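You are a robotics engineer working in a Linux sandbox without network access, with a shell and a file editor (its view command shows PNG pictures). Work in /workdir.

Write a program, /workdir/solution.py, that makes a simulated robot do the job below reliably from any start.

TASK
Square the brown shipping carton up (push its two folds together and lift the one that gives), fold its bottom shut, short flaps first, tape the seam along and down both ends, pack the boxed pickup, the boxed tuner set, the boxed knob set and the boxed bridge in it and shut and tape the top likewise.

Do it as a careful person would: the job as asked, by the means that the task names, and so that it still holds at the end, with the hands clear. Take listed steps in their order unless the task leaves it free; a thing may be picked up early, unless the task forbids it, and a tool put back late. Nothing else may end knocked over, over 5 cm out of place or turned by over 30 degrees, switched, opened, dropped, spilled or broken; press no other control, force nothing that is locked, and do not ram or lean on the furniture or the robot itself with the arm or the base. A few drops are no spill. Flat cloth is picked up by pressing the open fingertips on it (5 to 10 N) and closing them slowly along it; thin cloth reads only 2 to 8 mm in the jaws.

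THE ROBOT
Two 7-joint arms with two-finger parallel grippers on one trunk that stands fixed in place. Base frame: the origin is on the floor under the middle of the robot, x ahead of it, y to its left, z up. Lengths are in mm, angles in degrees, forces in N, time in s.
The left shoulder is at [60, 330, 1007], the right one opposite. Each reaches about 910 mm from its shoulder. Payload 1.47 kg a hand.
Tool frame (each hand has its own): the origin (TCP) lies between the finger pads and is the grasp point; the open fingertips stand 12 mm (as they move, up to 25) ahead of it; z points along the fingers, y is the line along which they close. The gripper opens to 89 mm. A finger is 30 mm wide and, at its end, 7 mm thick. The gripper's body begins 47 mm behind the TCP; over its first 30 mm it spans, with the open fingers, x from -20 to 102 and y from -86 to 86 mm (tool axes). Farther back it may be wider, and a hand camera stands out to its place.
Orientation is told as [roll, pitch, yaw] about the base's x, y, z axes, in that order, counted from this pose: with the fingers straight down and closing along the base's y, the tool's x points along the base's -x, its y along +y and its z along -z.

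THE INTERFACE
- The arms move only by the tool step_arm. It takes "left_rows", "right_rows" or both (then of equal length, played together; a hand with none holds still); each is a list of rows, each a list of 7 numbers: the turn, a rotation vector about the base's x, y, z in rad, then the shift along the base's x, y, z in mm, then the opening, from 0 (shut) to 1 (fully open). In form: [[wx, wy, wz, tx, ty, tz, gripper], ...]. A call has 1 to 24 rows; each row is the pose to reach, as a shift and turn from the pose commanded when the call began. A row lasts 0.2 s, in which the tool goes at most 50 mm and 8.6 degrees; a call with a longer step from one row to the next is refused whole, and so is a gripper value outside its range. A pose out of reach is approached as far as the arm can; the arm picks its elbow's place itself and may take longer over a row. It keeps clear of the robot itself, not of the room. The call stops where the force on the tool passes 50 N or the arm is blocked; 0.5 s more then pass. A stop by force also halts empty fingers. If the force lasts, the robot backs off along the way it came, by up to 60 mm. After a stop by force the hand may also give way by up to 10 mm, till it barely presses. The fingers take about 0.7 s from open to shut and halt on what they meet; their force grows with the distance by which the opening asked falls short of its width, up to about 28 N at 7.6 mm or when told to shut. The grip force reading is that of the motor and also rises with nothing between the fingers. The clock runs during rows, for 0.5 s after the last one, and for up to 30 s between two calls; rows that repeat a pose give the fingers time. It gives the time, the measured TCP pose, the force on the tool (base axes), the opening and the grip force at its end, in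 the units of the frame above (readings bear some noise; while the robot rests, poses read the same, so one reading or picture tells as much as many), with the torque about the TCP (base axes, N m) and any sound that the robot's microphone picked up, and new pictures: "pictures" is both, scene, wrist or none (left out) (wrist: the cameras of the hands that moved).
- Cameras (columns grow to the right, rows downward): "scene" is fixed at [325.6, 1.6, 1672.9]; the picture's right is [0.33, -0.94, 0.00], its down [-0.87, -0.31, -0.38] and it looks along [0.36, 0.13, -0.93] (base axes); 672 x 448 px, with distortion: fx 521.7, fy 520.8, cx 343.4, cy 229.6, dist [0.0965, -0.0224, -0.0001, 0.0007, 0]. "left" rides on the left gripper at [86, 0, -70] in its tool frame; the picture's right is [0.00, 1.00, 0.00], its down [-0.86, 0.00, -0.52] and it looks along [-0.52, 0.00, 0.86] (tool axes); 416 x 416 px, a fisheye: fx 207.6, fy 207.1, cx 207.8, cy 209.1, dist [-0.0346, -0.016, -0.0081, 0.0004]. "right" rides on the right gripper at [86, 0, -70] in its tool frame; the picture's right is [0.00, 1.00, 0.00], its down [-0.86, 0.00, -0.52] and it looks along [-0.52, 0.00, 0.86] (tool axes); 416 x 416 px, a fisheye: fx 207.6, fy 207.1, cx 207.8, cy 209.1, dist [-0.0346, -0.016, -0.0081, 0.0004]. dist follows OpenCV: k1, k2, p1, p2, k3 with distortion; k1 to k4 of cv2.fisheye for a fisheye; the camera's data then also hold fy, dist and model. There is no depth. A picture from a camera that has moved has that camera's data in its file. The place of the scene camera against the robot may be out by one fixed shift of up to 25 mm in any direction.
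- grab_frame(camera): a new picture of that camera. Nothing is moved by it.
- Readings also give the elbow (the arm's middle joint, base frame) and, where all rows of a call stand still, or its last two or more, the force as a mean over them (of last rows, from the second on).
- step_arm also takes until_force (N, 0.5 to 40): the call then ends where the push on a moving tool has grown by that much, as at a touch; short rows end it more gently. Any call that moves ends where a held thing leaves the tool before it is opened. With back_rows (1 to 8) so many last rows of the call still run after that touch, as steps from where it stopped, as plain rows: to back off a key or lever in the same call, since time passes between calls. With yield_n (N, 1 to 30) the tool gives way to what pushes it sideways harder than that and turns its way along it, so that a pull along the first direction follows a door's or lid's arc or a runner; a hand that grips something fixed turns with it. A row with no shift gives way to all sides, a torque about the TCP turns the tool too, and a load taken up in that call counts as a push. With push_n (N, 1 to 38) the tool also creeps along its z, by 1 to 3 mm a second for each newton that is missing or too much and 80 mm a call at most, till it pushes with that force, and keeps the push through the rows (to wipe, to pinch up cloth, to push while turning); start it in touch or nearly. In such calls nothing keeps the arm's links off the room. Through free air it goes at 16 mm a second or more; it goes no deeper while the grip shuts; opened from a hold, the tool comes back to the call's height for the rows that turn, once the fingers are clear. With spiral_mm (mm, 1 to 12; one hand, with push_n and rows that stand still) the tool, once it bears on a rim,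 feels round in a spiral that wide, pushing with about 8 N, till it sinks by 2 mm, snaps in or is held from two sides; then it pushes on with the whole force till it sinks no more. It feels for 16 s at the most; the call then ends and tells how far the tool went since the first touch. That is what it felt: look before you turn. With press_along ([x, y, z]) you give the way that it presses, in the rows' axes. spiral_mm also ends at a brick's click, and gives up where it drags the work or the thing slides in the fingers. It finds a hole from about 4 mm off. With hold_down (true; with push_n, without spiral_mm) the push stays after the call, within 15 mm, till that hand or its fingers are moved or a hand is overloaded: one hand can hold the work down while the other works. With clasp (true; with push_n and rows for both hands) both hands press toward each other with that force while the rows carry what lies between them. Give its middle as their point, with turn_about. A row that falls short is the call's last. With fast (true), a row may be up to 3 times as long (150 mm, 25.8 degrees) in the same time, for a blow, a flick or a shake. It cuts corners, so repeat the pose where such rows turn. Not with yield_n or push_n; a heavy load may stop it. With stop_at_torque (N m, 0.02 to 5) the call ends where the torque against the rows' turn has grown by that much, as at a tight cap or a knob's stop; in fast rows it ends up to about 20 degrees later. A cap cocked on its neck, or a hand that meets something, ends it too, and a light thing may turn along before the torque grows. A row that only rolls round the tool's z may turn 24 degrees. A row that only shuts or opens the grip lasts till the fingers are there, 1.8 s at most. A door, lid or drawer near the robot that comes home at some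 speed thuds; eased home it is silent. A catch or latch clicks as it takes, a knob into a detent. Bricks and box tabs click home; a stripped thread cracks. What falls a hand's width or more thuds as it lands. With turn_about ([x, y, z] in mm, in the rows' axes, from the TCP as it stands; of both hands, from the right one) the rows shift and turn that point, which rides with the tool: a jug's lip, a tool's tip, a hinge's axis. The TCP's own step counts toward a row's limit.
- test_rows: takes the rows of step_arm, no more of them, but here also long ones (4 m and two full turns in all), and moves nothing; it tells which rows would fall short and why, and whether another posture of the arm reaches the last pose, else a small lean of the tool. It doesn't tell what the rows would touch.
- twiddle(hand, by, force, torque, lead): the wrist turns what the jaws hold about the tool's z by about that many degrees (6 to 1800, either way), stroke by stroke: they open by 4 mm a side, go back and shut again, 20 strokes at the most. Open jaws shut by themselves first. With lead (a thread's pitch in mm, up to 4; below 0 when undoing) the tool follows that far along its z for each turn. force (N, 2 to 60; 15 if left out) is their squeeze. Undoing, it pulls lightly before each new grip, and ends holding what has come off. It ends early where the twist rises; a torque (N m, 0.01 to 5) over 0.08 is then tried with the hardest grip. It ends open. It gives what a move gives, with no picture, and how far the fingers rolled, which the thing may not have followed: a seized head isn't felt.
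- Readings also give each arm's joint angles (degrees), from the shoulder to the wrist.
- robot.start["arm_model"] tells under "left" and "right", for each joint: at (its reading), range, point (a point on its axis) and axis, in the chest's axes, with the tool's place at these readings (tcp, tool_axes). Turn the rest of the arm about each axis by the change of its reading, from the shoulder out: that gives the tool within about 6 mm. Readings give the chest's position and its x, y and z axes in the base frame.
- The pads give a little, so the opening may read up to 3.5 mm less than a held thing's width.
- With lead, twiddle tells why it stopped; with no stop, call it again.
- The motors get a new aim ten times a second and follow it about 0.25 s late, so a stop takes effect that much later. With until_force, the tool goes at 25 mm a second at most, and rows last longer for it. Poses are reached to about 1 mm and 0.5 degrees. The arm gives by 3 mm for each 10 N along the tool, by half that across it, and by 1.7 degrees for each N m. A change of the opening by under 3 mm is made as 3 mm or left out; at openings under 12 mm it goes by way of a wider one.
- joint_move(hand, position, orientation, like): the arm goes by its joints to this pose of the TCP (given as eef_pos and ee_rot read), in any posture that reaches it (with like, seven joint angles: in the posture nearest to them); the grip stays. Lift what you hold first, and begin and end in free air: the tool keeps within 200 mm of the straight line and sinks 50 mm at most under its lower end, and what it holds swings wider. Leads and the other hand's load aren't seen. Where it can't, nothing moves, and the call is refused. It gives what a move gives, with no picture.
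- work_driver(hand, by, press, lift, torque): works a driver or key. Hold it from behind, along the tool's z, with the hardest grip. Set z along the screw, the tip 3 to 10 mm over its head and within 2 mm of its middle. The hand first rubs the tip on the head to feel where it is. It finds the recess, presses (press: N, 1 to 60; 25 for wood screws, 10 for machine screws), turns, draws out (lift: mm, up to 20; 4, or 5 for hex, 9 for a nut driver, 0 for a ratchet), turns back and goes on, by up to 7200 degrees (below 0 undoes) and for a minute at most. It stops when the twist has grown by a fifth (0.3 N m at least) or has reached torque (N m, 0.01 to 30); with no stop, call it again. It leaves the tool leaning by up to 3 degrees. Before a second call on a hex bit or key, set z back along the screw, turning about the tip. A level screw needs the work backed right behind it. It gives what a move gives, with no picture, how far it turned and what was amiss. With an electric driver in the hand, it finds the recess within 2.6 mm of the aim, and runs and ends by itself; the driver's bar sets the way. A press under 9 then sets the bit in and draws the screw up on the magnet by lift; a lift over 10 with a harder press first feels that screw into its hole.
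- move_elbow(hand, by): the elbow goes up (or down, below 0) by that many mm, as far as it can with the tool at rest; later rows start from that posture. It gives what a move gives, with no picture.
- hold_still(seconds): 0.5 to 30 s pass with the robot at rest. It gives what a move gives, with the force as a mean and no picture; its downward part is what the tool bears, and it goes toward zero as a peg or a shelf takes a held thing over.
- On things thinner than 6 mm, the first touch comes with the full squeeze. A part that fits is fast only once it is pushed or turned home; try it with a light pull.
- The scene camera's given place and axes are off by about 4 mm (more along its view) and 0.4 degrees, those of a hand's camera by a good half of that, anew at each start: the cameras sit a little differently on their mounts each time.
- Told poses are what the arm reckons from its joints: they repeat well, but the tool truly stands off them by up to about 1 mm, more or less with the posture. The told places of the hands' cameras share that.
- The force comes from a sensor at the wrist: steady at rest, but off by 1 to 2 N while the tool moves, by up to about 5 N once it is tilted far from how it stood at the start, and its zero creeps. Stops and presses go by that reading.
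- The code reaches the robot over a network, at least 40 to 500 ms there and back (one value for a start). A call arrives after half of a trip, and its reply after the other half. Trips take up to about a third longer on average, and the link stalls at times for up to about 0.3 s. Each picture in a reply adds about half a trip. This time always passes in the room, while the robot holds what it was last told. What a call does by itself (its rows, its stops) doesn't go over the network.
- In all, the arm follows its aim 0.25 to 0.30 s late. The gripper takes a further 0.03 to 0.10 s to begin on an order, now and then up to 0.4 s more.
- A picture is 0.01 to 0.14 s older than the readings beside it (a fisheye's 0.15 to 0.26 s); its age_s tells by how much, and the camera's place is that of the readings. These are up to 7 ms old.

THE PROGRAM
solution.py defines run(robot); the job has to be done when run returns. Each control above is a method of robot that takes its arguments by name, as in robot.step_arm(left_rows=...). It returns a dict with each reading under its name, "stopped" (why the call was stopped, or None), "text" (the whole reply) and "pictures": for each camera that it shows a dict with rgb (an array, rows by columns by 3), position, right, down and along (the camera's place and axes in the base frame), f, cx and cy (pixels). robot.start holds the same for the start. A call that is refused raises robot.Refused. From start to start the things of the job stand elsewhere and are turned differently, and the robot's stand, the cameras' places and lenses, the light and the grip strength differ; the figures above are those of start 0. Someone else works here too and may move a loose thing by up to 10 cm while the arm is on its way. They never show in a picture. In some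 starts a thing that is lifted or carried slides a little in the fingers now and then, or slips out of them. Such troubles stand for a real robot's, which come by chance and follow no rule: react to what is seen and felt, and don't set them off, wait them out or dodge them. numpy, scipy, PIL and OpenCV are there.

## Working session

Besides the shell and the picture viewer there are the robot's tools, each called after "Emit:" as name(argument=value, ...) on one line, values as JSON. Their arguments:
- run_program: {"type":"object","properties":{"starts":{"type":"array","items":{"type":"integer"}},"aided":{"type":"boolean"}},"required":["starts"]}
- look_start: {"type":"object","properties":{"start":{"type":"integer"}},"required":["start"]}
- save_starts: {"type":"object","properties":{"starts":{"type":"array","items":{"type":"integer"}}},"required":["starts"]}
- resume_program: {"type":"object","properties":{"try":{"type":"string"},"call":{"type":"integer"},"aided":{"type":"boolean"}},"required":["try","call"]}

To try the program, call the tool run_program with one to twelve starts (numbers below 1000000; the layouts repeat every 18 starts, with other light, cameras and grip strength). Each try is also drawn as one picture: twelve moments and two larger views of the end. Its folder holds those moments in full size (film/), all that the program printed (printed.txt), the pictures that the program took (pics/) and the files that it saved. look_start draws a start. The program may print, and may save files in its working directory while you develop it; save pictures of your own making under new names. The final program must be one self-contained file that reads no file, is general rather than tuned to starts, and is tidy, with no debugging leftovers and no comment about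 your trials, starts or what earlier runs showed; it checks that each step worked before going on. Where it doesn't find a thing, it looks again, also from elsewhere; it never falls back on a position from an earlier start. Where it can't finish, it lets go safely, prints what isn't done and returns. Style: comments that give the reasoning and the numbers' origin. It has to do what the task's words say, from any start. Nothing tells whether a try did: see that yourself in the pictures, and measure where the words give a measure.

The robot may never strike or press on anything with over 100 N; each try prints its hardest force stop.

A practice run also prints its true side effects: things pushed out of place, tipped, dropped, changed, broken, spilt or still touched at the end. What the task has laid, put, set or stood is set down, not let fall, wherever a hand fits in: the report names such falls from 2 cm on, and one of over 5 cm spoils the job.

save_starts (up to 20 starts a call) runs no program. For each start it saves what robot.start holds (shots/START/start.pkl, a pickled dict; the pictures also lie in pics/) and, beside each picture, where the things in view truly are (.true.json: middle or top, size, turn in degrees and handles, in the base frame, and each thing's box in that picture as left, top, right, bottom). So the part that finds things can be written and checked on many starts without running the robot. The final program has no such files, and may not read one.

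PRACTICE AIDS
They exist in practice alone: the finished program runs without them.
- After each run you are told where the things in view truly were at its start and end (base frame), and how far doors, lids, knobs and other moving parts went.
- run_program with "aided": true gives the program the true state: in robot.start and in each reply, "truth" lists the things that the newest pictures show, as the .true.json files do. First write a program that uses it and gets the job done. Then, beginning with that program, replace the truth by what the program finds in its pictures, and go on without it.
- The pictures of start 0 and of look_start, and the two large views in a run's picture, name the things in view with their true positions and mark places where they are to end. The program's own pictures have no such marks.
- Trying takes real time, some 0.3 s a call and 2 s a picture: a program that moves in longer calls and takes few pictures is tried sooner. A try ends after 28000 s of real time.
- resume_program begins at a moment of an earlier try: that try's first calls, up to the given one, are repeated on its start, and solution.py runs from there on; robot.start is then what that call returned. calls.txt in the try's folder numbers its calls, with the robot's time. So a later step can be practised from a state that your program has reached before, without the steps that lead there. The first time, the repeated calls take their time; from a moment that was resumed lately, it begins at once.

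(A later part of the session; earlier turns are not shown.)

Emit:
run_program(starts=[524,525,526,527,528,529,530,531,532,533,534,535])

```text
start 524: the program ran to its end; ended at 658 s after 341 calls; force stops 0; side effects: none; picture: runs/085_start524/film.png
truly, at the start (base frame, mm): brown shipping carton middle [476.0, -118.0, 742.0], turned -82.0 degrees; boxed pickup middle [536.0, 107.0, 758.0], turned -160.0 degrees; brown shipping carton inside top [432.0, -124.0, 818.0], turned -82.0 degrees; boxed tuner set middle [686.0, 133.0, 757.0], turned -130.0 degrees; boxed knob set middle [726.0, -194.0, 755.0], turned 38.0 degrees; boxed bridge middle [756.0, -336.0, 754.0], turned -128.0 degrees; brown shipping carton back bottom flap middle [409.0, -279.0, 751.0], turned to 0.0 degrees (shut 90.0, open 0.0); brown shipping carton back wall middle [497.0, -266.0, 751.0], turned to 178.0 degrees (shut 90.0, open 0.0); brown shipping carton back top flap middle [585.0, -254.0, 751.0], turned to 0.0 degrees (shut 90.0, open 0.0); red tape gun middle [528.0, -424.0, 769.0], turned -8.0 degrees; brown shipping carton front bottom flap middle [388.0, -130.0, 742.0], turned to 0.0 degrees (shut 90.0, open 0.0); brown shipping carton left bottom flap middle [388.0, -100.0, 748.0], turned to 0.0 degrees (shut 90.0, open 0.0); brown shipping carton left wall middle [472.0, -88.0, 748.0], turned to 2.0 degrees (shut 90.0, open 0.0); brown shipping carton left top flap middle [556.0, -76.0, 748.0], turned to 0.0 degrees (shut 90.0, open 0.0); brown shipping carton front top flap middle [564.0, -106.0, 742.0], turned to 0.0 degrees (shut 90.0, open 0.0); wound copper coil middle [605.0, 300.0, 746.0], turned -90.0 degrees
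truly, at the end (base frame, mm): brown shipping carton middle [529.0, 3.0, 792.0], turned 1.0 degrees; brown shipping carton right top flap middle [602.0, -74.0, 839.0], turned to 90.0 degrees (shut 90.0, open 0.0); brown shipping carton front top flap middle [530.0, -36.0, 843.0], turned to 90.3 degrees (shut 90.0, open 0.0); brown shipping carton left top flap middle [465.0, -74.0, 839.0], turned to 90.0 degrees (shut 90.0, open 0.0); brown shipping carton right wall middle [640.0, -72.0, 792.0], turned to 87.7 degrees (shut 90.0, open 0.0); brown shipping carton left wall middle [427.0, -76.0, 792.0], turned to 87.7 degrees (shut 90.0, open 0.0); brown shipping carton back top flap middle [537.0, -113.0, 843.0], turned to 90.2 degrees (shut 90.0, open 0.0); brown shipping carton back wall middle [538.0, -151.0, 792.0], turned to 92.3 degrees (shut 90.0, open 0.0); carton leaflet middle [951.0, -148.0, 873.0], turned -94.0 degrees; flat ceramic magnet middle [655.0, 300.0, 743.0], turned -90.0 degrees; wound copper coil middle [605.0, 300.0, 746.0], turned -90.0 degrees; steel pole piece middle [843.0, 316.0, 756.0], turned -90.0 degrees; steel pole piece middle [811.0, 348.0, 756.0], turned -90.0 degrees; steel pole piece middle [843.0, 348.0, 756.0], turned -90.0 degrees
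truly, parts that move: brown shipping carton back bottom flap turns from 90 (shut) to 0 (open) degrees: 0 at the start, -1.4 to 90.3 on the way, 90 at the end; brown shipping carton back wall turns from 90 (shut) to 0 (open) degrees: 178 at the start, 45 to 178 on the way, 92.3 at the end; brown shipping carton back top flap turns from 90 (shut) to 0 (open) degrees: 0 at the start, -1.4 to 90.3 on the way, 90.2 at the end; brown shipping carton front bottom flap turns from 90 (shut) to 0 (open) degrees: 0 at the start, -1.5 to 90.3 on the way, 90 at the end; brown shipping carton left bottom flap turns from 90 (shut) to 0 (open) degrees: 0 at the start, 0 to 124.8 on the way, 89.7 at the end; brown shipping carton left wall turns from 90 (shut) to 0 (open) degrees: 2 at the start, 2 to 135 on the way, 87.7 at the end; brown shipping carton left top flap turns from 90 (shut) to 0 (open) degrees: 0 at the start, 0 to 109.8 on the way, 90 at the end; brown shipping carton front top flap turns from 90 (shut) to 0 (open) degrees: 0 at the start, -1.5 to 90.3 on the way, 90.3 at the end

start 525: the program ran to its end; ended at 689 s after 328 calls; force stops 0; side effects: none; picture: runs/085_start525/film.png
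truly, at the start (base frame, mm): boxed pickup middle [625.0, 246.0, 758.0], turned -153.0 degrees; brown shipping carton inside top [365.0, 166.0, 818.0], turned -102.0 degrees; boxed tuner set middle [688.0, 113.0, 757.0], turned 88.0 degrees; boxed knob set middle [555.0, -67.0, 755.0], turned 111.0 degrees; boxed bridge middle [694.0, -188.0, 754.0], turned -118.0 degrees; red tape gun middle [396.0, -257.0, 769.0], turned -4.0 degrees; brown shipping carton back top flap middle [466.0, -8.0, 751.0], turned to 0.0 degrees (shut 90.0, open 0.0); brown shipping carton left wall middle [415.0, 187.0, 748.0], turned to 2.0 degrees (shut 90.0, open 0.0); brown shipping carton back wall middle [379.0, 11.0, 751.0], turned to 178.0 degrees (shut 90.0, open 0.0); brown shipping carton left bottom flap middle [332.0, 204.0, 748.0], turned to 0.0 degrees (shut 90.0, open 0.0); wound copper coil middle [505.0, 450.0, 746.0], turned -90.0 degrees; brown shipping carton left top flap middle [498.0, 169.0, 748.0], turned to 0.0 degrees (shut 90.0, open 0.0); brown shipping carton front bottom flap middle [322.0, 175.0, 742.0], turned to 0.0 degrees (shut 90.0, open 0.0); flat ceramic magnet middle [555.0, 450.0, 743.0], turned -90.0 degrees; brown shipping carton front top flap middle [496.0, 139.0, 742.0], turned to 0.0 degrees (shut 90.0, open 0.0); brown shipping carton back bottom flap middle [292.0, 29.0, 751.0], turned to 0.0 degrees (shut 90.0, open 0.0)
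truly, at the end (base frame, mm): brown shipping carton middle [422.0, 194.0, 792.0], turned -1.0 degrees; brown shipping carton right top flap middle [492.0, 114.0, 839.0], turned to 90.0 degrees (shut 90.0, open 0.0); brown shipping carton back top flap middle [426.0, 79.0, 843.0], turned to 90.3 degrees (shut 90.0, open 0.0); brown shipping carton right wall middle [531.0, 115.0, 792.0], turned to 87.6 degrees (shut 90.0, open 0.0); brown shipping carton left top flap middle [355.0, 120.0, 839.0], turned to 90.0 degrees (shut 90.0, open 0.0); brown shipping carton left wall middle [317.0, 119.0, 792.0], turned to 87.6 degrees (shut 90.0, open 0.0); brown shipping carton front top flap middle [421.0, 156.0, 843.0], turned to 90.3 degrees (shut 90.0, open 0.0); brown shipping carton back wall middle [425.0, 40.0, 792.0], turned to 92.4 degrees (shut 90.0, open 0.0); carton leaflet middle [853.0, 94.0, 873.0], turned -90.0 degrees; red tape gun middle [397.0, -257.0, 769.0], turned -4.0 degrees; steel pole piece middle [711.0, 402.0, 756.0], turned -90.0 degrees
truly, parts that move: brown shipping carton back top flap turns from 90 (shut) to 0 (open) degrees: 0 at the start, -1.4 to 90.3 on the way, 90.3 at the end; brown shipping carton left wall turns from 90 (shut) to 0 (open) degrees: 2 at the start, 2 to 135 on the way, 87.6 at the end; brown shipping carton back wall turns from 90 (shut) to 0 (open) degrees: 178 at the start, 45 to 178 on the way, 92.4 at the end; brown shipping carton left bottom flap turns from 90 (shut) to 0 (open) degrees: 0 at the start, 0 to 123.6 on the way, 89.7 at the end; brown shipping carton left top flap turns from 90 (shut) to 0 (open) degrees: 0 at the start, 0 to 109.8 on the way, 90 at the end; brown shipping carton front bottom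 flap turns from 90 (shut) to 0 (open) degrees: 0 at the start, -1.1 to 90.3 on the way, 90 at the end; brown shipping carton front top flap turns from 90 (shut) to 0 (open) degrees: 0 at the start, -1.1 to 90.3 on the way, 90.3 at the end; brown shipping carton back bottom flap turns from 90 (shut) to 0 (open) degrees: 0 at the start, -0.7 to 90.3 on the way, 90 at the end

start 526: the program ran to its end; ended at 620 s after 343 calls; force stops 0; side effects: none; picture: runs/085_start526/film.png
truly, at the start (base frame, mm): boxed pickup middle [758.0, 165.0, 758.0], turned -164.0 degrees; brown shipping carton inside top [613.0, 30.0, 818.0], turned 98.0 degrees; boxed tuner set middle [781.0, -78.0, 757.0], turned -122.0 degrees; boxed knob set middle [564.0, -168.0, 755.0], turned 90.0 degrees; boxed bridge middle [670.0, -233.0, 754.0], turned -12.0 degrees; brown shipping carton back top flap middle [460.0, 159.0, 751.0], turned to 0.0 degrees (shut 90.0, open 0.0); brown shipping carton left top flap middle [489.0, -19.0, 748.0], turned to 0.0 degrees (shut 90.0, open 0.0); red tape gun middle [585.0, -388.0, 769.0], turned -4.0 degrees; brown shipping carton back wall middle [548.0, 172.0, 751.0], turned to 178.0 degrees (shut 90.0, open 0.0); brown shipping carton front top flap middle [481.0, 11.0, 742.0], turned to 0.0 degrees (shut 90.0, open 0.0); brown shipping carton left wall middle [573.0, -6.0, 748.0], turned to 2.0 degrees (shut 90.0, open 0.0); brown shipping carton back bottom flap middle [636.0, 184.0, 751.0], turned to 0.0 degrees (shut 90.0, open 0.0); brown shipping carton left bottom flap middle [657.0, 6.0, 748.0], turned to 0.0 degrees (shut 90.0, open 0.0); brown shipping carton front bottom flap middle [657.0, 36.0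, 742.0], turned to 0.0 degrees (shut 90.0, open 0.0); wound copper coil middle [655.0, 350.0, 746.0], turned -90.0 degrees; flat ceramic magnet middle [705.0, 350.0, 743.0], turned -90.0 degrees
truly, at the end (base frame, mm): brown shipping carton middle [505.0, -36.0, 792.0], turned 175.0 degrees; brown shipping carton left top flap middle [577.0, 34.0, 839.0], turned to 89.9 degrees (shut 90.0, open 0.0); brown shipping carton front top flap middle [508.0, 2.0, 843.0], turned to 90.2 degrees (shut 90.0, open 0.0); brown shipping carton right top flap middle [441.0, 49.0, 839.0], turned to 89.9 degrees (shut 90.0, open 0.0); brown shipping carton left wall middle [615.0, 32.0, 792.0], turned to 87.8 degrees (shut 90.0, open 0.0); brown shipping carton right wall middle [403.0, 51.0, 792.0], turned to 87.8 degrees (shut 90.0, open 0.0); brown shipping carton back top flap middle [510.0, 80.0, 843.0], turned to 90.2 degrees (shut 90.0, open 0.0); brown shipping carton back wall middle [513.0, 118.0, 792.0], turned to 92.2 degrees (shut 90.0, open 0.0); carton leaflet middle [965.0, -81.0, 873.0], turned -84.0 degrees; red tape gun middle [583.0, -386.0, 769.0], turned -5.0 degrees; wound copper coil middle [655.0, 350.0, 746.0], turned -90.0 degrees
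truly, parts that move: brown shipping carton back top flap turns from 90 (shut) to 0 (open) degrees: 0 at the start, -1.5 to 90.2 on the way, 90.2 at the end; brown shipping carton left top flap turns from 90 (shut) to 0 (open) degrees: 0 at the start, 0 to 110.3 on the way, 89.9 at the end; brown shipping carton back wall turns from 90 (shut) to 0 (open) degrees: 178 at the start, 45 to 178 on the way, 92.2 at the end; brown shipping carton front top flap turns from 90 (shut) to 0 (open) degrees: 0 at the start, -1.5 to 90.2 on the way, 90.2 at the end; brown shipping carton left wall turns from 90 (shut) to 0 (open) degrees: 2 at the start, 2 to 135 on the way, 87.8 at the end; brown shipping carton back bottom flap turns from 90 (shut) to 0 (open) degrees: 0 at the start, -0.7 to 90.3 on the way, 90 at the end; brown shipping carton left bottom flap turns from 90 (shut) to 0 (open) degrees: 0 at the start, 0 to 120.5 on the way, 89.7 at the end; brown shipping carton front bottom flap turns from 90 (shut) to 0 (open) degrees: 0 at the start, -0.4 to 90.3 on the way, 90 at the end

start 527: the program ran to its end; ended at 885 s after 393 calls; force stops 0; side effects: none; picture: runs/085_start527/film.png
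truly, at the start (base frame, mm): boxed pickup middle [675.0, 104.0, 758.0], turned 0.0 degrees; brown shipping carton inside top [528.0, -73.0, 818.0], turned -86.0 degrees; boxed tuner set middle [840.0, -34.0, 757.0], turned -145.0 degrees; boxed knob set middle [818.0, -161.0, 755.0], turned -90.0 degrees; boxed bridge middle [804.0, -281.0, 754.0], turned -61.0 degrees; brown shipping carton back bottom flap middle [495.0, -225.0, 751.0], turned to 0.0 degrees (shut 90.0, open 0.0); brown shipping carton back wall middle [584.0, -219.0, 751.0], turned to 178.0 degrees (shut 90.0, open 0.0); brown shipping carton left bottom flap middle [486.0, -45.0, 748.0], turned to 0.0 degrees (shut 90.0, open 0.0); brown shipping carton front bottom flap middle [484.0, -76.0, 742.0], turned to 0.0 degrees (shut 90.0, open 0.0); brown shipping carton left wall middle [570.0, -39.0, 748.0], turned to 2.0 degrees (shut 90.0, open 0.0); brown shipping carton back top flap middle [672.0, -212.0, 751.0], turned to 0.0 degrees (shut 90.0, open 0.0)
truly, at the end (base frame, mm): brown shipping carton middle [562.0, 27.0, 792.0], turned -7.0 degrees; brown shipping carton right top flap middle [624.0, -59.0, 839.0], turned to 90.0 degrees (shut 90.0, open 0.0); brown shipping carton back top flap middle [554.0, -88.0, 843.0], turned to 90.2 degrees (shut 90.0, open 0.0); brown shipping carton right wall middle [662.0, -62.0, 792.0], turned to 87.9 degrees (shut 90.0, open 0.0); brown shipping carton left top flap middle [488.0, -40.0, 839.0], turned to 90.0 degrees (shut 90.0, open 0.0); brown shipping carton left wall middle [449.0, -37.0, 792.0], turned to 87.9 degrees (shut 90.0, open 0.0); brown shipping carton front top flap middle [557.0, -11.0, 843.0], turned to 90.3 degrees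 (shut 90.0, open 0.0); brown shipping carton back wall middle [549.0, -126.0, 792.0], turned to 92.1 degrees (shut 90.0, open 0.0); red tape gun middle [660.0, -429.0, 769.0], turned 0.0 degrees; carton leaflet middle [1042.0, -206.0, 873.0], turned -98.0 degrees
truly, parts that move: brown shipping carton back bottom flap turns from 90 (shut) to 0 (open) degrees: 0 at the start, -0.4 to 90.3 on the way, 90 at the end; brown shipping carton back wall turns from 90 (shut) to 0 (open) degrees: 178 at the start, 45 to 178 on the way, 92.1 at the end; brown shipping carton left bottom flap turns from 90 (shut) to 0 (open) degrees: 0 at the start, 0 to 123.8 on the way, 89.7 at the end; brown shipping carton front bottom flap turns from 90 (shut) to 0 (open) degrees: 0 at the start, -0.4 to 90.3 on the way, 90 at the end; brown shipping carton left wall turns from 90 (shut) to 0 (open) degrees: 2 at the start, 2 to 135 on the way, 87.9 at the end; brown shipping carton back top flap turns from 90 (shut) to 0 (open) degrees: 0 at the start, -0.6 to 90.3 on the way, 90.2 at the end; brown shipping carton left top flap turns from 90 (shut) to 0 (open) degrees: 0 at the start, 0 to 107.6 on the way, 90 at the end; brown shipping carton front top flap turns from 90 (shut) to 0 (open) degrees: 0 at the start, -0.4 to 90.3 on the way, 90.3 at the end
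Trying to pack the tuner set: the tuner set is no longer where it was.

start 528: the program ran to its end; ended at 712 s after 381 calls; force stops 0; side effects: none; picture: runs/085_start528/film.png
truly, at the start (base frame, mm): boxed pickup middle [739.0, 90.0, 758.0], turned -115.0 degrees; brown shipping carton inside top [494.0, -46.0, 818.0], turned -94.0 degrees; boxed tuner set middle [725.0, -37.0, 757.0], turned 146.0 degrees; boxed knob set middle [533.0, 135.0, 755.0], turned 20.0 degrees; boxed bridge middle [752.0, -172.0, 754.0], turned 93.0 degrees; brown shipping carton left bottom flap middle [456.0, -13.0, 748.0], turned to 0.0 degrees (shut 90.0, open 0.0); brown shipping carton back bottom flap middle [439.0, -192.0, 751.0], turned to 0.0 degrees (shut 90.0, open 0.0); brown shipping carton left wall middle [541.0, -19.0, 748.0], turned to 2.0 degrees (shut 90.0, open 0.0); brown shipping carton front bottom flap middle [450.0, -43.0, 742.0], turned to 0.0 degrees (shut 90.0, open 0.0); brown shipping carton back wall middle [527.0, -199.0, 751.0], turned to 178.0 degrees (shut 90.0, open 0.0); red tape gun middle [518.0, -377.0, 769.0], turned 5.0 degrees; brown shipping carton left top flap middle [626.0, -26.0, 748.0], turned to 0.0 degrees (shut 90.0, open 0.0); wound copper coil middle [605.0, 350.0, 746.0], turned -90.0 degrees; brown shipping carton back top flap middle [616.0, -206.0, 751.0], turned to 0.0 degrees (shut 90.0, open 0.0); brown shipping carton front top flap middle [627.0, -56.0, 742.0], turned to 0.0 degrees (shut 90.0, open 0.0); flat ceramic magnet middle [655.0, 350.0, 743.0], turned -90.0 degrees
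truly, at the end (base frame, mm): brown shipping carton middle [510.0, 144.0, 792.0], turned -7.0 degrees; brown shipping carton right top flap middle [571.0, 58.0, 839.0], turned to 90.0 degrees (shut 90.0, open 0.0); brown shipping carton back top flap middle [500.0, 29.0, 843.0], turned to 90.3 degrees (shut 90.0, open 0.0); brown shipping carton right wall middle [609.0, 55.0, 792.0], turned to 88.3 degrees (shut 90.0, open 0.0); brown shipping carton left top flap middle [434.0, 77.0, 839.0], turned to 90.0 degrees (shut 90.0, open 0.0); brown shipping carton left wall middle [396.0, 80.0, 792.0], turned to 88.3 degrees (shut 90.0, open 0.0); brown shipping carton front top flap middle [505.0, 106.0, 843.0], turned to 90.3 degrees (shut 90.0, open 0.0); brown shipping carton back wall middle [495.0, -9.0, 792.0], turned to 91.7 degrees (shut 90.0, open 0.0); carton leaflet middle [935.0, -130.0, 873.0], turned -85.0 degrees; red tape gun middle [516.0, -378.0, 769.0], turned 5.0 degrees; steel pole piece middle [811.0, 302.0, 756.0], turned -90.0 degrees; wound copper coil middle [605.0, 350.0, 746.0], turned -90.0 degrees; flat ceramic magnet middle [655.0, 350.0, 743.0], turned -90.0 degrees; steel pole piece middle [843.0, 302.0, 756.0], turned -90.0 degrees; steel pole piece middle [811.0, 334.0, 756.0], turned -90.0 degrees
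truly, parts that move: brown shipping carton left bottom flap turns from 90 (shut) to 0 (open) degrees: 0 at the start, 0 to 126.6 on the way, 89.7 at the end; brown shipping carton back bottom flap turns from 90 (shut) to 0 (open) degrees: 0 at the start, -0.2 to 90.3 on the way, 90 at the end; brown shipping carton left wall turns from 90 (shut) to 0 (open) degrees: 2 at the start, 2 to 135 on the way, 88.3 at the end; brown shipping carton front bottom flap turns from 90 (shut) to 0 (open) degrees: 0 at the start, 0 to 90.3 on the way, 90 at the end; brown shipping carton back wall turns from 90 (shut) to 0 (open) degrees: 178 at the start, 45 to 178 on the way, 91.7 at the end; brown shipping carton left top flap turns from 90 (shut) to 0 (open) degrees: 0 at the start, 0 to 110.3 on the way, 90 at the end; brown shipping carton back top flap turns from 90 (shut) to 0 (open) degrees: 0 at the start, -0.8 to 90.3 on the way, 90.3 at the end; brown shipping carton front top flap turns from 90 (shut) to 0 (open) degrees: 0 at the start, 0 to 90.3 on the way, 90.3 at the end

start 529: the program ran to its end; ended at 859 s after 483 calls; force stops 0; side effects: none; picture: runs/085_start529/film.png
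truly, at the start (base frame, mm): boxed pickup middle [728.0, 149.0, 758.0], turned 144.0 degrees; brown shipping carton inside top [545.0, -64.0, 818.0], turned -119.0 degrees; boxed tuner set middle [787.0, -5.0, 757.0], turned 30.0 degrees; boxed knob set middle [779.0, -137.0, 755.0], turned 73.0 degrees; boxed bridge middle [783.0, -263.0, 754.0], turned 0.0 degrees; brown shipping carton back bottom flap middle [434.0, -174.0, 751.0], turned to 0.0 degrees (shut 90.0, open 0.0); brown shipping carton back wall middle [512.0, -217.0, 751.0], turned to 178.0 degrees (shut 90.0, open 0.0); brown shipping carton left bottom flap middle [524.0, -18.0, 748.0], turned to 0.0 degrees (shut 90.0, open 0.0); brown shipping carton front bottom flap middle [506.0, -42.0, 742.0], turned to 0.0 degrees (shut 90.0, open 0.0); brown shipping carton back top flap middle [589.0, -260.0, 751.0], turned to 0.0 degrees (shut 90.0, open 0.0); brown shipping carton left wall middle [599.0, -59.0, 748.0], turned to 2.0 degrees (shut 90.0, open 0.0); wound copper coil middle [655.0, 350.0, 746.0], turned -90.0 degrees; brown shipping carton front top flap middle [662.0, -128.0, 742.0], turned to 0.0 degrees (shut 90.0, open 0.0); brown shipping carton left top flap middle [673.0, -100.0, 748.0], turned to 0.0 degrees (shut 90.0, open 0.0); flat ceramic magnet middle [705.0, 350.0, 743.0], turned -90.0 degrees; red tape gun middle [665.0, -390.0, 769.0], turned 5.0 degrees
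truly, at the end (base frame, mm): brown shipping carton middle [503.0, 117.0, 792.0], turned -6.0 degrees; brown shipping carton right top flap middle [565.0, 32.0, 839.0], turned to 90.0 degrees (shut 90.0, open 0.0); brown shipping carton back top flap middle [495.0, 1.0, 843.0], turned to 90.3 degrees (shut 90.0, open 0.0); brown shipping carton right wall middle [603.0, 29.0, 792.0], turned to 88.4 degrees (shut 90.0, open 0.0); brown shipping carton left top flap middle [429.0, 48.0, 839.0], turned to 90.0 degrees (shut 90.0, open 0.0); brown shipping carton left wall middle [391.0, 51.0, 792.0], turned to 88.4 degrees (shut 90.0, open 0.0); brown shipping carton front top flap middle [499.0, 79.0, 843.0], turned to 90.3 degrees (shut 90.0, open 0.0); brown shipping carton back wall middle [491.0, -36.0, 792.0], turned to 91.6 degrees (shut 90.0, open 0.0); carton leaflet middle [972.0, -55.0, 873.0], turned -90.0 degrees; red tape gun middle [666.0, -393.0, 769.0], turned 7.0 degrees; wound copper coil middle [655.0, 350.0, 746.0], turned -90.0 degrees
truly, parts that move: brown shipping carton back bottom flap turns from 90 (shut) to 0 (open) degrees: 0 at the start, -0.2 to 90.3 on the way, 90 at the end; brown shipping carton back wall turns from 90 (shut) to 0 (open) degrees: 178 at the start, 45 to 178 on the way, 91.6 at the end; brown shipping carton left bottom flap turns from 90 (shut) to 0 (open) degrees: 0 at the start, 0 to 121.4 on the way, 89.7 at the end; brown shipping carton front bottom flap turns from 90 (shut) to 0 (open) degrees: 0 at the start, -0.3 to 90.3 on the way, 90 at the end; brown shipping carton back top flap turns from 90 (shut) to 0 (open) degrees: 0 at the start, -1.4 to 90.3 on the way, 90.3 at the end; brown shipping carton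 left wall turns from 90 (shut) to 0 (open) degrees: 2 at the start, 2 to 135 on the way, 88.4 at the end; brown shipping carton front top flap turns from 90 (shut) to 0 (open) degrees: 0 at the start, -0.8 to 90.3 on the way, 90.3 at the end; brown shipping carton left top flap turns from 90 (shut) to 0 (open) degrees: 0 at the start, 0 to 108.3 on the way, 90 at the end
Trying to tape the bottom: the right hand fell short of its pose.
Letting go: the right hand fell short of its pose.
Letting go: the right hand fell short of its pose.
Letting go: the right hand fell short of its pose.
Trying to tape the bottom: not to be seen: gun.

start 530: the program ran to its end; ended at 776 s after 378 calls; force stops 0; side effects: none; picture: runs/085_start530/film.png
truly, at the start (base frame, mm): brown shipping carton middle [565.0, 70.0, 742.0], turned -90.0 degrees; boxed pickup middle [607.0, 270.0, 758.0], turned 168.0 degrees; brown shipping carton inside top [520.0, 70.0, 818.0], turned -90.0 degrees; boxed tuner set middle [745.0, 176.0, 757.0], turned 96.0 degrees; boxed knob set middle [805.0, 0.0, 755.0], turned -123.0 degrees; boxed bridge middle [798.0, -123.0, 754.0], turned 63.0 degrees; wound copper coil middle [655.0, 450.0, 746.0], turned -90.0 degrees; brown shipping carton left wall middle [565.0, 100.0, 748.0], turned to 2.0 degrees (shut 90.0, open 0.0); flat ceramic magnet middle [705.0, 450.0, 743.0], turned -90.0 degrees; brown shipping carton left bottom flap middle [480.0, 100.0, 748.0], turned to 0.0 degrees (shut 90.0, open 0.0); brown shipping carton back bottom flap middle [476.0, -80.0, 751.0], turned to 0.0 degrees (shut 90.0, open 0.0); brown shipping carton left top flap middle [650.0, 100.0, 748.0], turned to 0.0 degrees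 (shut 90.0, open 0.0); brown shipping carton front bottom flap middle [476.0, 70.0, 742.0], turned to 0.0 degrees (shut 90.0, open 0.0); brown shipping carton front top flap middle [654.0, 70.0, 742.0], turned to 0.0 degrees (shut 90.0, open 0.0); brown shipping carton back wall middle [565.0, -80.0, 751.0], turned to 178.0 degrees (shut 90.0, open 0.0); brass baseplate middle [670.0, 580.0, 749.0], turned -90.0 degrees
truly, at the end (base frame, mm): brown shipping carton middle [520.0, 114.0, 792.0], turned -7.0 degrees; brown shipping carton right top flap middle [581.0, 27.0, 839.0], turned to 89.9 degrees (shut 90.0, open 0.0); brown shipping carton back top flap middle [511.0, -1.0, 843.0], turned to 90.1 degrees (shut 90.0, open 0.0); brown shipping carton right wall middle [619.0, 24.0, 792.0], turned to 87.7 degrees (shut 90.0, open 0.0); brown shipping carton left top flap middle [445.0, 47.0, 839.0], turned to 89.9 degrees (shut 90.0, open 0.0); brown shipping carton left wall middle [407.0, 50.0, 792.0], turned to 87.7 degrees (shut 90.0, open 0.0); brown shipping carton front top flap middle [515.0, 76.0, 843.0], turned to 90.2 degrees (shut 90.0, open 0.0); brown shipping carton back wall middle [506.0, -39.0, 792.0], turned to 92.3 degrees (shut 90.0, open 0.0); red tape gun middle [565.0, -282.0, 769.0], turned 0.0 degrees; carton leaflet middle [954.0, -20.0, 873.0], turned -90.0 degrees
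truly, parts that move: brown shipping carton left wall turns from 90 (shut) to 0 (open) degrees: 2 at the start, 2 to 135 on the way, 87.7 at the end; brown shipping carton left bottom flap turns from 90 (shut) to 0 (open) degrees: 0 at the start, 0 to 123.2 on the way, 89.7 at the end; brown shipping carton back bottom flap turns from 90 (shut) to 0 (open) degrees: 0 at the start, -0.2 to 90.3 on the way, 90 at the end; brown shipping carton left top flap turns from 90 (shut) to 0 (open) degrees: 0 at the start, 0 to 110.1 on the way, 89.9 at the end; brown shipping carton front bottom flap turns from 90 (shut) to 0 (open) degrees: 0 at the start, 0 to 90.3 on the way, 90 at the end; brown shipping carton front top flap turns from 90 (shut) to 0 (open) degrees: 0 at the start, -1.2 to 90.2 on the way, 90.2 at the end; brown shipping carton back wall turns from 90 (shut) to 0 (open) degrees: 178 at the start, 45 to 178 on the way, 92.3 at the end; brown shipping carton back top flap turns from 90 (shut) to 0 (open) degrees: 0 at the start, -1.4 to 90.2 on the way, 90.1 at the end

start 531: the program ran to its end; ended at 655 s after 343 calls; force stops 0; side effects: none; picture: runs/085_start531/film.png
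truly, at the start (base frame, mm): boxed pickup middle [624.0, 225.0, 758.0], turned -115.0 degrees; brown shipping carton inside top [450.0, 33.0, 818.0], turned -104.0 degrees; boxed tuner set middle [712.0, 43.0, 757.0], turned -86.0 degrees; boxed knob set middle [693.0, -93.0, 755.0], turned 67.0 degrees; boxed bridge middle [708.0, -205.0, 754.0], turned -69.0 degrees; brown shipping carton back wall middle [458.0, -123.0, 751.0], turned to 178.0 degrees (shut 90.0, open 0.0); brown shipping carton back bottom flap middle [371.0, -102.0, 751.0], turned to 0.0 degrees (shut 90.0, open 0.0); brown shipping carton back top flap middle [544.0, -144.0, 751.0], turned to 0.0 degrees (shut 90.0, open 0.0); brown shipping carton left bottom flap middle [417.0, 72.0, 748.0], turned to 0.0 degrees (shut 90.0, open 0.0); red tape gun middle [505.0, -347.0, 769.0], turned 0.0 degrees; brown shipping carton left wall middle [500.0, 52.0, 748.0], turned to 2.0 degrees (shut 90.0, open 0.0); brown shipping carton front bottom flap middle [407.0, 44.0, 742.0], turned to 0.0 degrees (shut 90.0, open 0.0); brown shipping carton left top flap middle [583.0, 32.0, 748.0], turned to 0.0 degrees (shut 90.0, open 0.0); brown shipping carton front top flap middle [579.0, 2.0, 742.0], turned to 0.0 degrees (shut 90.0, open 0.0); wound copper coil middle [605.0, 400.0, 746.0], turned -90.0 degrees; flat ceramic magnet middle [655.0, 400.0, 743.0], turned -90.0 degrees
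truly, at the end (base frame, mm): brown shipping carton middle [503.0, 118.0, 792.0], turned -9.0 degrees; brown shipping carton right top flap middle [562.0, 30.0, 839.0], turned to 90.0 degrees (shut 90.0, open 0.0); brown shipping carton back top flap middle [491.0, 3.0, 843.0], turned to 90.3 degrees (shut 90.0, open 0.0); brown shipping carton right wall middle [600.0, 26.0, 792.0], turned to 87.7 degrees (shut 90.0, open 0.0); brown shipping carton left top flap middle [426.0, 54.0, 839.0], turned to 90.0 degrees (shut 90.0, open 0.0); brown shipping carton left wall middle [389.0, 58.0, 792.0], turned to 87.7 degrees (shut 90.0, open 0.0); brown shipping carton front top flap middle [497.0, 81.0, 843.0], turned to 90.3 degrees (shut 90.0, open 0.0); brown shipping carton back wall middle [486.0, -34.0, 792.0], turned to 92.3 degrees (shut 90.0, open 0.0); carton leaflet middle [889.0, -58.0, 873.0], turned -92.0 degrees; red tape gun middle [503.0, -347.0, 769.0], turned 0.0 degrees
truly, parts that move: brown shipping carton back wall turns from 90 (shut) to 0 (open) degrees: 178 at the start, 45 to 178 on the way, 92.3 at the end; brown shipping carton back bottom flap turns from 90 (shut) to 0 (open) degrees: 0 at the start, -0.7 to 90.3 on the way, 90 at the end; brown shipping carton back top flap turns from 90 (shut) to 0 (open) degrees: 0 at the start, -0.6 to 90.3 on the way, 90.3 at the end; brown shipping carton left bottom flap turns from 90 (shut) to 0 (open) degrees: 0 at the start, 0 to 124.1 on the way, 89.7 at the end; brown shipping carton left wall turns from 90 (shut) to 0 (open) degrees: 2 at the start, 2 to 135 on the way, 87.7 at the end; brown shipping carton front bottom flap turns from 90 (shut) to 0 (open) degrees: 0 at the start, -1.5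 to 90.3 on the way, 90 at the end; brown shipping carton left top flap turns from 90 (shut) to 0 (open) degrees: 0 at the start, 0 to 109.1 on the way, 90 at the end; brown shipping carton front top flap turns from 90 (shut) to 0 (open) degrees: 0 at the start, -1.1 to 90.3 on the way, 90.3 at the end
Trying to pack the tuner set: the tuner set left the left hand.

start 532: the program ran to its end; ended at 612 s after 345 calls; force stops 0; side effects: none; picture: runs/085_start532/film.png
truly, at the start (base frame, mm): boxed pickup middle [724.0, 174.0, 758.0], turned 34.0 degrees; brown shipping carton inside top [442.0, -9.0, 818.0], turned -81.0 degrees; boxed tuner set middle [726.0, 24.0, 757.0], turned 28.0 degrees; boxed knob set middle [686.0, -97.0, 755.0], turned -83.0 degrees; boxed bridge middle [721.0, -213.0, 754.0], turned -50.0 degrees; brown shipping carton back bottom flap middle [421.0, -164.0, 751.0], turned to 0.0 degrees (shut 90.0, open 0.0); brown shipping carton back wall middle [509.0, -151.0, 751.0], turned to 178.0 degrees (shut 90.0, open 0.0); brown shipping carton left wall middle [481.0, 27.0, 748.0], turned to 2.0 degrees (shut 90.0, open 0.0); brown shipping carton left bottom flap middle [397.0, 14.0, 748.0], turned to 0.0 degrees (shut 90.0, open 0.0); brown shipping carton back top flap middle [597.0, -137.0, 751.0], turned to 0.0 degrees (shut 90.0, open 0.0); brown shipping carton front bottom flap middle [398.0, -16.0, 742.0], turned to 0.0 degrees (shut 90.0, open 0.0); brown shipping carton left top flap middle [565.0, 40.0, 748.0], turned to 0.0 degrees (shut 90.0, open 0.0); brown shipping carton front top flap middle [573.0, 11.0, 742.0], turned to 0.0 degrees (shut 90.0, open 0.0); red tape gun middle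 [565.0, -370.0, 769.0], turned 6.0 degrees; wound copper coil middle [605.0, 350.0, 746.0], turned -90.0 degrees; flat ceramic magnet middle [655.0, 350.0, 743.0], turned -90.0 degrees
truly, at the end (base frame, mm): brown shipping carton middle [492.0, 126.0, 792.0], turned -6.0 degrees; brown shipping carton right top flap middle [553.0, 41.0, 839.0], turned to 89.8 degrees (shut 90.0, open 0.0); brown shipping carton back top flap middle [483.0, 10.0, 843.0], turned to 90.0 degrees (shut 90.0, open 0.0); brown shipping carton right wall middle [591.0, 37.0, 792.0], turned to 88.5 degrees (shut 90.0, open 0.0); brown shipping carton left top flap middle [417.0, 57.0, 839.0], turned to 89.8 degrees (shut 90.0, open 0.0); brown shipping carton left wall middle [379.0, 61.0, 792.0], turned to 88.5 degrees (shut 90.0, open 0.0); brown shipping carton front top flap middle [487.0, 88.0, 843.0], turned to 90.1 degrees (shut 90.0, open 0.0); brown shipping carton back wall middle [478.0, -27.0, 792.0], turned to 91.5 degrees (shut 90.0, open 0.0); carton leaflet middle [937.0, -31.0, 873.0], turned -101.0 degrees; red tape gun middle [564.0, -370.0, 769.0], turned 6.0 degrees; wound copper coil middle [605.0, 350.0, 746.0], turned -90.0 degrees; flat ceramic magnet middle [655.0, 350.0, 743.0], turned -90.0 degrees; steel pole piece middle [811.0, 302.0, 756.0], turned -90.0 degrees
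truly, parts that move: brown shipping carton back bottom flap turns from 90 (shut) to 0 (open) degrees: 0 at the start, -0.7 to 90.3 on the way, 90 at the end; brown shipping carton back wall turns from 90 (shut) to 0 (open) degrees: 178 at the start, 45 to 178 on the way, 91.5 at the end; brown shipping carton left wall turns from 90 (shut) to 0 (open) degrees: 2 at the start, 2 to 135 on the way, 88.5 at the end; brown shipping carton left bottom flap turns from 90 (shut) to 0 (open) degrees: 0 at the start, 0 to 120.9 on the way, 89.7 at the end; brown shipping carton back top flap turns from 90 (shut) to 0 (open) degrees: 0 at the start, -1.5 to 90.1 on the way, 90 at the end; brown shipping carton front bottom flap turns from 90 (shut) to 0 (open) degrees: 0 at the start, -0.7 to 90.3 on the way, 90 at the end; brown shipping carton left top flap turns from 90 (shut) to 0 (open) degrees: 0 at the start, 0 to 110.3 on the way, 89.8 at the end; brown shipping carton front top flap turns from 90 (shut) to 0 (open) degrees: 0 at the start, -1.3 to 90.1 on the way, 90.1 at the end

start 533: the program ran to its end; ended at 709 s after 378 calls; force stops 0; side effects: none; picture: runs/085_start533/film.png
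truly, at the start (base frame, mm): boxed pickup middle [640.0, 157.0, 758.0], turned 39.0 degrees; brown shipping carton inside top [508.0, -37.0, 818.0], turned -83.0 degrees; boxed tuner set middle [772.0, 50.0, 757.0], turned 0.0 degrees; boxed knob set middle [758.0, -42.0, 755.0], turned 152.0 degrees; boxed bridge middle [770.0, -293.0, 754.0], turned 107.0 degrees; red tape gun middle [556.0, -345.0, 769.0], turned -8.0 degrees; brown shipping carton back wall middle [572.0, -180.0, 751.0], turned to 178.0 degrees (shut 90.0, open 0.0); brown shipping carton back bottom flap middle [484.0, -191.0, 751.0], turned to 0.0 degrees (shut 90.0, open 0.0); brown shipping carton back top flap middle [660.0, -168.0, 751.0], turned to 0.0 degrees (shut 90.0, open 0.0); brown shipping carton front bottom flap middle [464.0, -43.0, 742.0], turned to 0.0 degrees (shut 90.0, open 0.0); brown shipping carton left bottom flap middle [464.0, -12.0, 748.0], turned to 0.0 degrees (shut 90.0, open 0.0); brown shipping carton left wall middle [548.0, -1.0, 748.0], turned to 2.0 degrees (shut 90.0, open 0.0); brown shipping carton front top flap middle [640.0, -20.0, 742.0], turned to 0.0 degrees (shut 90.0, open 0.0); brown shipping carton left top flap middle [632.0, 10.0, 748.0], turned to 0.0 degrees (shut 90.0, open 0.0); wound copper coil middle [655.0, 350.0, 746.0], turned -90.0 degrees
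truly, at the end (base frame, mm): brown shipping carton middle [520.0, 54.0, 792.0], turned -14.0 degrees; brown shipping carton right top flap middle [571.0, -39.0, 839.0], turned to 90.0 degrees (shut 90.0, open 0.0); brown shipping carton back top flap middle [498.0, -60.0, 843.0], turned to 90.3 degrees (shut 90.0, open 0.0); brown shipping carton right wall middle [608.0, -47.0, 792.0], turned to 87.9 degrees (shut 90.0, open 0.0); brown shipping carton left top flap middle [438.0, -4.0, 839.0], turned to 90.0 degrees (shut 90.0, open 0.0); brown shipping carton left wall middle [401.0, 3.0, 792.0], turned to 87.9 degrees (shut 90.0, open 0.0); brown shipping carton front top flap middle [511.0, 16.0, 843.0], turned to 90.3 degrees (shut 90.0, open 0.0); brown shipping carton back wall middle [489.0, -97.0, 792.0], turned to 92.1 degrees (shut 90.0, open 0.0); red tape gun middle [556.0, -343.0, 769.0], turned -7.0 degrees; carton leaflet middle [967.0, -101.0, 873.0], turned -82.0 degrees
truly, parts that move: brown shipping carton back wall turns from 90 (shut) to 0 (open) degrees: 178 at the start, 45 to 178 on the way, 92.1 at the end; brown shipping carton back bottom flap turns from 90 (shut) to 0 (open) degrees: 0 at the start, -1.4 to 90.3 on the way, 90 at the end; brown shipping carton back top flap turns from 90 (shut) to 0 (open) degrees: 0 at the start, -1 to 90.3 on the way, 90.3 at the end; brown shipping carton front bottom flap turns from 90 (shut) to 0 (open) degrees: 0 at the start, -1.7 to 90.3 on the way, 90 at the end; brown shipping carton left bottom flap turns from 90 (shut) to 0 (open) degrees: 0 at the start, 0 to 122 on the way, 89.7 at the end; brown shipping carton left wall turns from 90 (shut) to 0 (open) degrees: 2 at the start,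 2 to 135 on the way, 87.9 at the end; brown shipping carton front top flap turns from 90 (shut) to 0 (open) degrees: 0 at the start, 0 to 90.3 on the way, 90.3 at the end; brown shipping carton left top flap turns from 90 (shut) to 0 (open) degrees: 0 at the start, 0 to 109.6 on the way, 90 at the end

start 534: the program ran to its end; ended at 658 s after 368 calls; force stops 0; side effects: none; picture: runs/085_start534/film.png
truly, at the start (base frame, mm): boxed pickup middle [462.0, 179.0, 758.0], turned -64.0 degrees; brown shipping carton inside top [469.0, 3.0, 818.0], turned -91.0 degrees; boxed tuner set middle [742.0, 54.0, 757.0], turned -7.0 degrees; boxed knob set middle [764.0, 165.0, 755.0], turned -137.0 degrees; boxed bridge middle [778.0, -106.0, 754.0], turned 68.0 degrees; brown shipping carton back bottom flap middle [422.0, -146.0, 751.0], turned to 0.0 degrees (shut 90.0, open 0.0); brown shipping carton back wall middle [511.0, -148.0, 751.0], turned to 178.0 degrees (shut 90.0, open 0.0); brown shipping carton left bottom flap middle [429.0, 34.0, 748.0], turned to 0.0 degrees (shut 90.0, open 0.0); brown shipping carton left wall middle [514.0, 32.0, 748.0], turned to 2.0 degrees (shut 90.0, open 0.0); brown shipping carton front bottom flap middle [425.0, 4.0, 742.0], turned to 0.0 degrees (shut 90.0, open 0.0); brown shipping carton back top flap middle [600.0, -149.0, 751.0], turned to 0.0 degrees (shut 90.0, open 0.0); wound copper coil middle [605.0, 350.0, 746.0], turned -90.0 degrees; brown shipping carton front top flap middle [602.0, 1.0, 742.0], turned to 0.0 degrees (shut 90.0, open 0.0); brown shipping carton left top flap middle [599.0, 31.0, 748.0], turned to 0.0 degrees (shut 90.0, open 0.0); flat ceramic magnet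 middle [655.0, 350.0, 743.0], turned -90.0 degrees; red tape gun middle [599.0, -379.0, 769.0], turned 1.0 degrees
truly, at the end (base frame, mm): brown shipping carton middle [507.0, 57.0, 792.0], turned -13.0 degrees; brown shipping carton right top flap middle [558.0, -34.0, 839.0], turned to 90.0 degrees (shut 90.0, open 0.0); brown shipping carton back top flap middle [484.0, -56.0, 843.0], turned to 90.1 degrees (shut 90.0, open 0.0); brown shipping carton right wall middle [596.0, -42.0, 792.0], turned to 88.8 degrees (shut 90.0, open 0.0); brown shipping carton left top flap middle [425.0, -2.0, 839.0], turned to 90.0 degrees (shut 90.0, open 0.0); brown shipping carton left wall middle [387.0, 6.0, 792.0], turned to 88.8 degrees (shut 90.0, open 0.0); brown shipping carton front top flap middle [499.0, 20.0, 843.0], turned to 90.3 degrees (shut 90.0, open 0.0); brown shipping carton back wall middle [476.0, -93.0, 792.0], turned to 91.2 degrees (shut 90.0, open 0.0); red tape gun middle [599.0, -379.0, 769.0], turned 1.0 degrees; carton leaflet middle [960.0, -92.0, 873.0], turned -85.0 degrees
truly, parts that move: brown shipping carton back bottom flap turns from 90 (shut) to 0 (open) degrees: 0 at the start, -1.5 to 90.3 on the way, 90 at the end; brown shipping carton back wall turns from 90 (shut) to 0 (open) degrees: 178 at the start, 45 to 178 on the way, 91.2 at the end; brown shipping carton left bottom flap turns from 90 (shut) to 0 (open) degrees: 0 at the start, 0 to 122.2 on the way, 89.7 at the end; brown shipping carton left wall turns from 90 (shut) to 0 (open) degrees: 2 at the start, 2 to 135 on the way, 88.8 at the end; brown shipping carton front bottom flap turns from 90 (shut) to 0 (open) degrees: 0 at the start, -1.5 to 90.3 on the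 way, 90 at the end; brown shipping carton back top flap turns from 90 (shut) to 0 (open) degrees: 0 at the start, -1 to 90.1 on the way, 90.1 at the end; brown shipping carton front top flap turns from 90 (shut) to 0 (open) degrees: 0 at the start, -0.3 to 90.3 on the way, 90.3 at the end; brown shipping carton left top flap turns from 90 (shut) to 0 (open) degrees: 0 at the start, 0 to 109.5 on the way, 90 at the end

start 535: the program ran to its end; ended at 706 s after 337 calls; force stops 0; side effects: none; picture: runs/085_start535/film.png
truly, at the start (base frame, mm): brown shipping carton middle [482.0, 95.0, 742.0], turned -95.0 degrees; boxed pickup middle [668.0, 209.0, 758.0], turned -90.0 degrees; brown shipping carton inside top [437.0, 99.0, 818.0], turned -95.0 degrees; boxed tuner set middle [670.0, 69.0, 757.0], turned -102.0 degrees; boxed knob set middle [658.0, -58.0, 755.0], turned 115.0 degrees; boxed bridge middle [736.0, -169.0, 754.0], turned 46.0 degrees; brown shipping carton back wall middle [469.0, -54.0, 751.0], turned to 178.0 degrees (shut 90.0, open 0.0); brown shipping carton back bottom flap middle [381.0, -47.0, 751.0], turned to 0.0 degrees (shut 90.0, open 0.0); brown shipping carton back top flap middle [558.0, -61.0, 751.0], turned to 0.0 degrees (shut 90.0, open 0.0); wound copper coil middle [605.0, 400.0, 746.0], turned -90.0 degrees; red tape gun middle [544.0, -301.0, 769.0], turned -1.0 degrees; flat ceramic magnet middle [655.0, 400.0, 743.0], turned -90.0 degrees; brown shipping carton left top flap middle [569.0, 118.0, 748.0], turned to 0.0 degrees (shut 90.0, open 0.0); brown shipping carton front bottom flap middle [393.0, 103.0, 742.0], turned to 0.0 degrees (shut 90.0, open 0.0); brass baseplate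 middle [620.0, 530.0, 749.0], turned -90.0 degrees; brown shipping carton left wall middle [484.0, 125.0, 748.0], turned to 2.0 degrees (shut 90.0, open 0.0)
truly, at the end (base frame, mm): brown shipping carton middle [467.0, 143.0, 792.0], turned -7.0 degrees; brown shipping carton right top flap middle [528.0, 58.0, 839.0], turned to 90.0 degrees (shut 90.0, open 0.0); brown shipping carton back top flap middle [458.0, 28.0, 843.0], turned to 90.3 degrees (shut 90.0, open 0.0); brown shipping carton right wall middle [566.0, 54.0, 792.0], turned to 87.9 degrees (shut 90.0, open 0.0); brown shipping carton left top flap middle [392.0, 76.0, 839.0], turned to 90.0 degrees (shut 90.0, open 0.0); brown shipping carton left wall middle [354.0, 79.0, 792.0], turned to 87.9 degrees (shut 90.0, open 0.0); brown shipping carton front top flap middle [462.0, 106.0, 843.0], turned to 90.3 degrees (shut 90.0, open 0.0); brown shipping carton back wall middle [454.0, -10.0, 792.0], turned to 92.1 degrees (shut 90.0, open 0.0); red tape gun middle [544.0, -300.0, 769.0], turned 0.0 degrees; carton leaflet middle [938.0, -94.0, 873.0], turned -83.0 degrees
truly, parts that move: brown shipping carton back wall turns from 90 (shut) to 0 (open) degrees: 178 at the start, 45 to 178 on the way, 92.1 at the end; brown shipping carton back bottom flap turns from 90 (shut) to 0 (open) degrees: 0 at the start, -0.1 to 90.3 on the way, 90 at the end; brown shipping carton back top flap turns from 90 (shut) to 0 (open) degrees: 0 at the start, -1.1 to 90.3 on the way, 90.3 at the end; brown shipping carton left top flap turns from 90 (shut) to 0 (open) degrees: 0 at the start, 0 to 110.4 on the way, 90 at the end; brown shipping carton front bottom flap turns from 90 (shut) to 0 (open)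 degrees: 0 at the start, -0.1 to 90.3 on the way, 90 at the end; brown shipping carton left wall turns from 90 (shut) to 0 (open) degrees: 2 at the start, 2 to 135 on the way, 87.9 at the end; brown shipping carton left bottom flap turns from 90 (shut) to 0 (open) degrees: 0 at the start, 0 to 123.4 on the way, 89.7 at the end; brown shipping carton front top flap turns from 90 (shut) to 0 (open) degrees: 0 at the start, -0.3 to 90.3 on the way, 90.3 at the end
Trying to pack the pickup: the pickup is no longer where it was.
```

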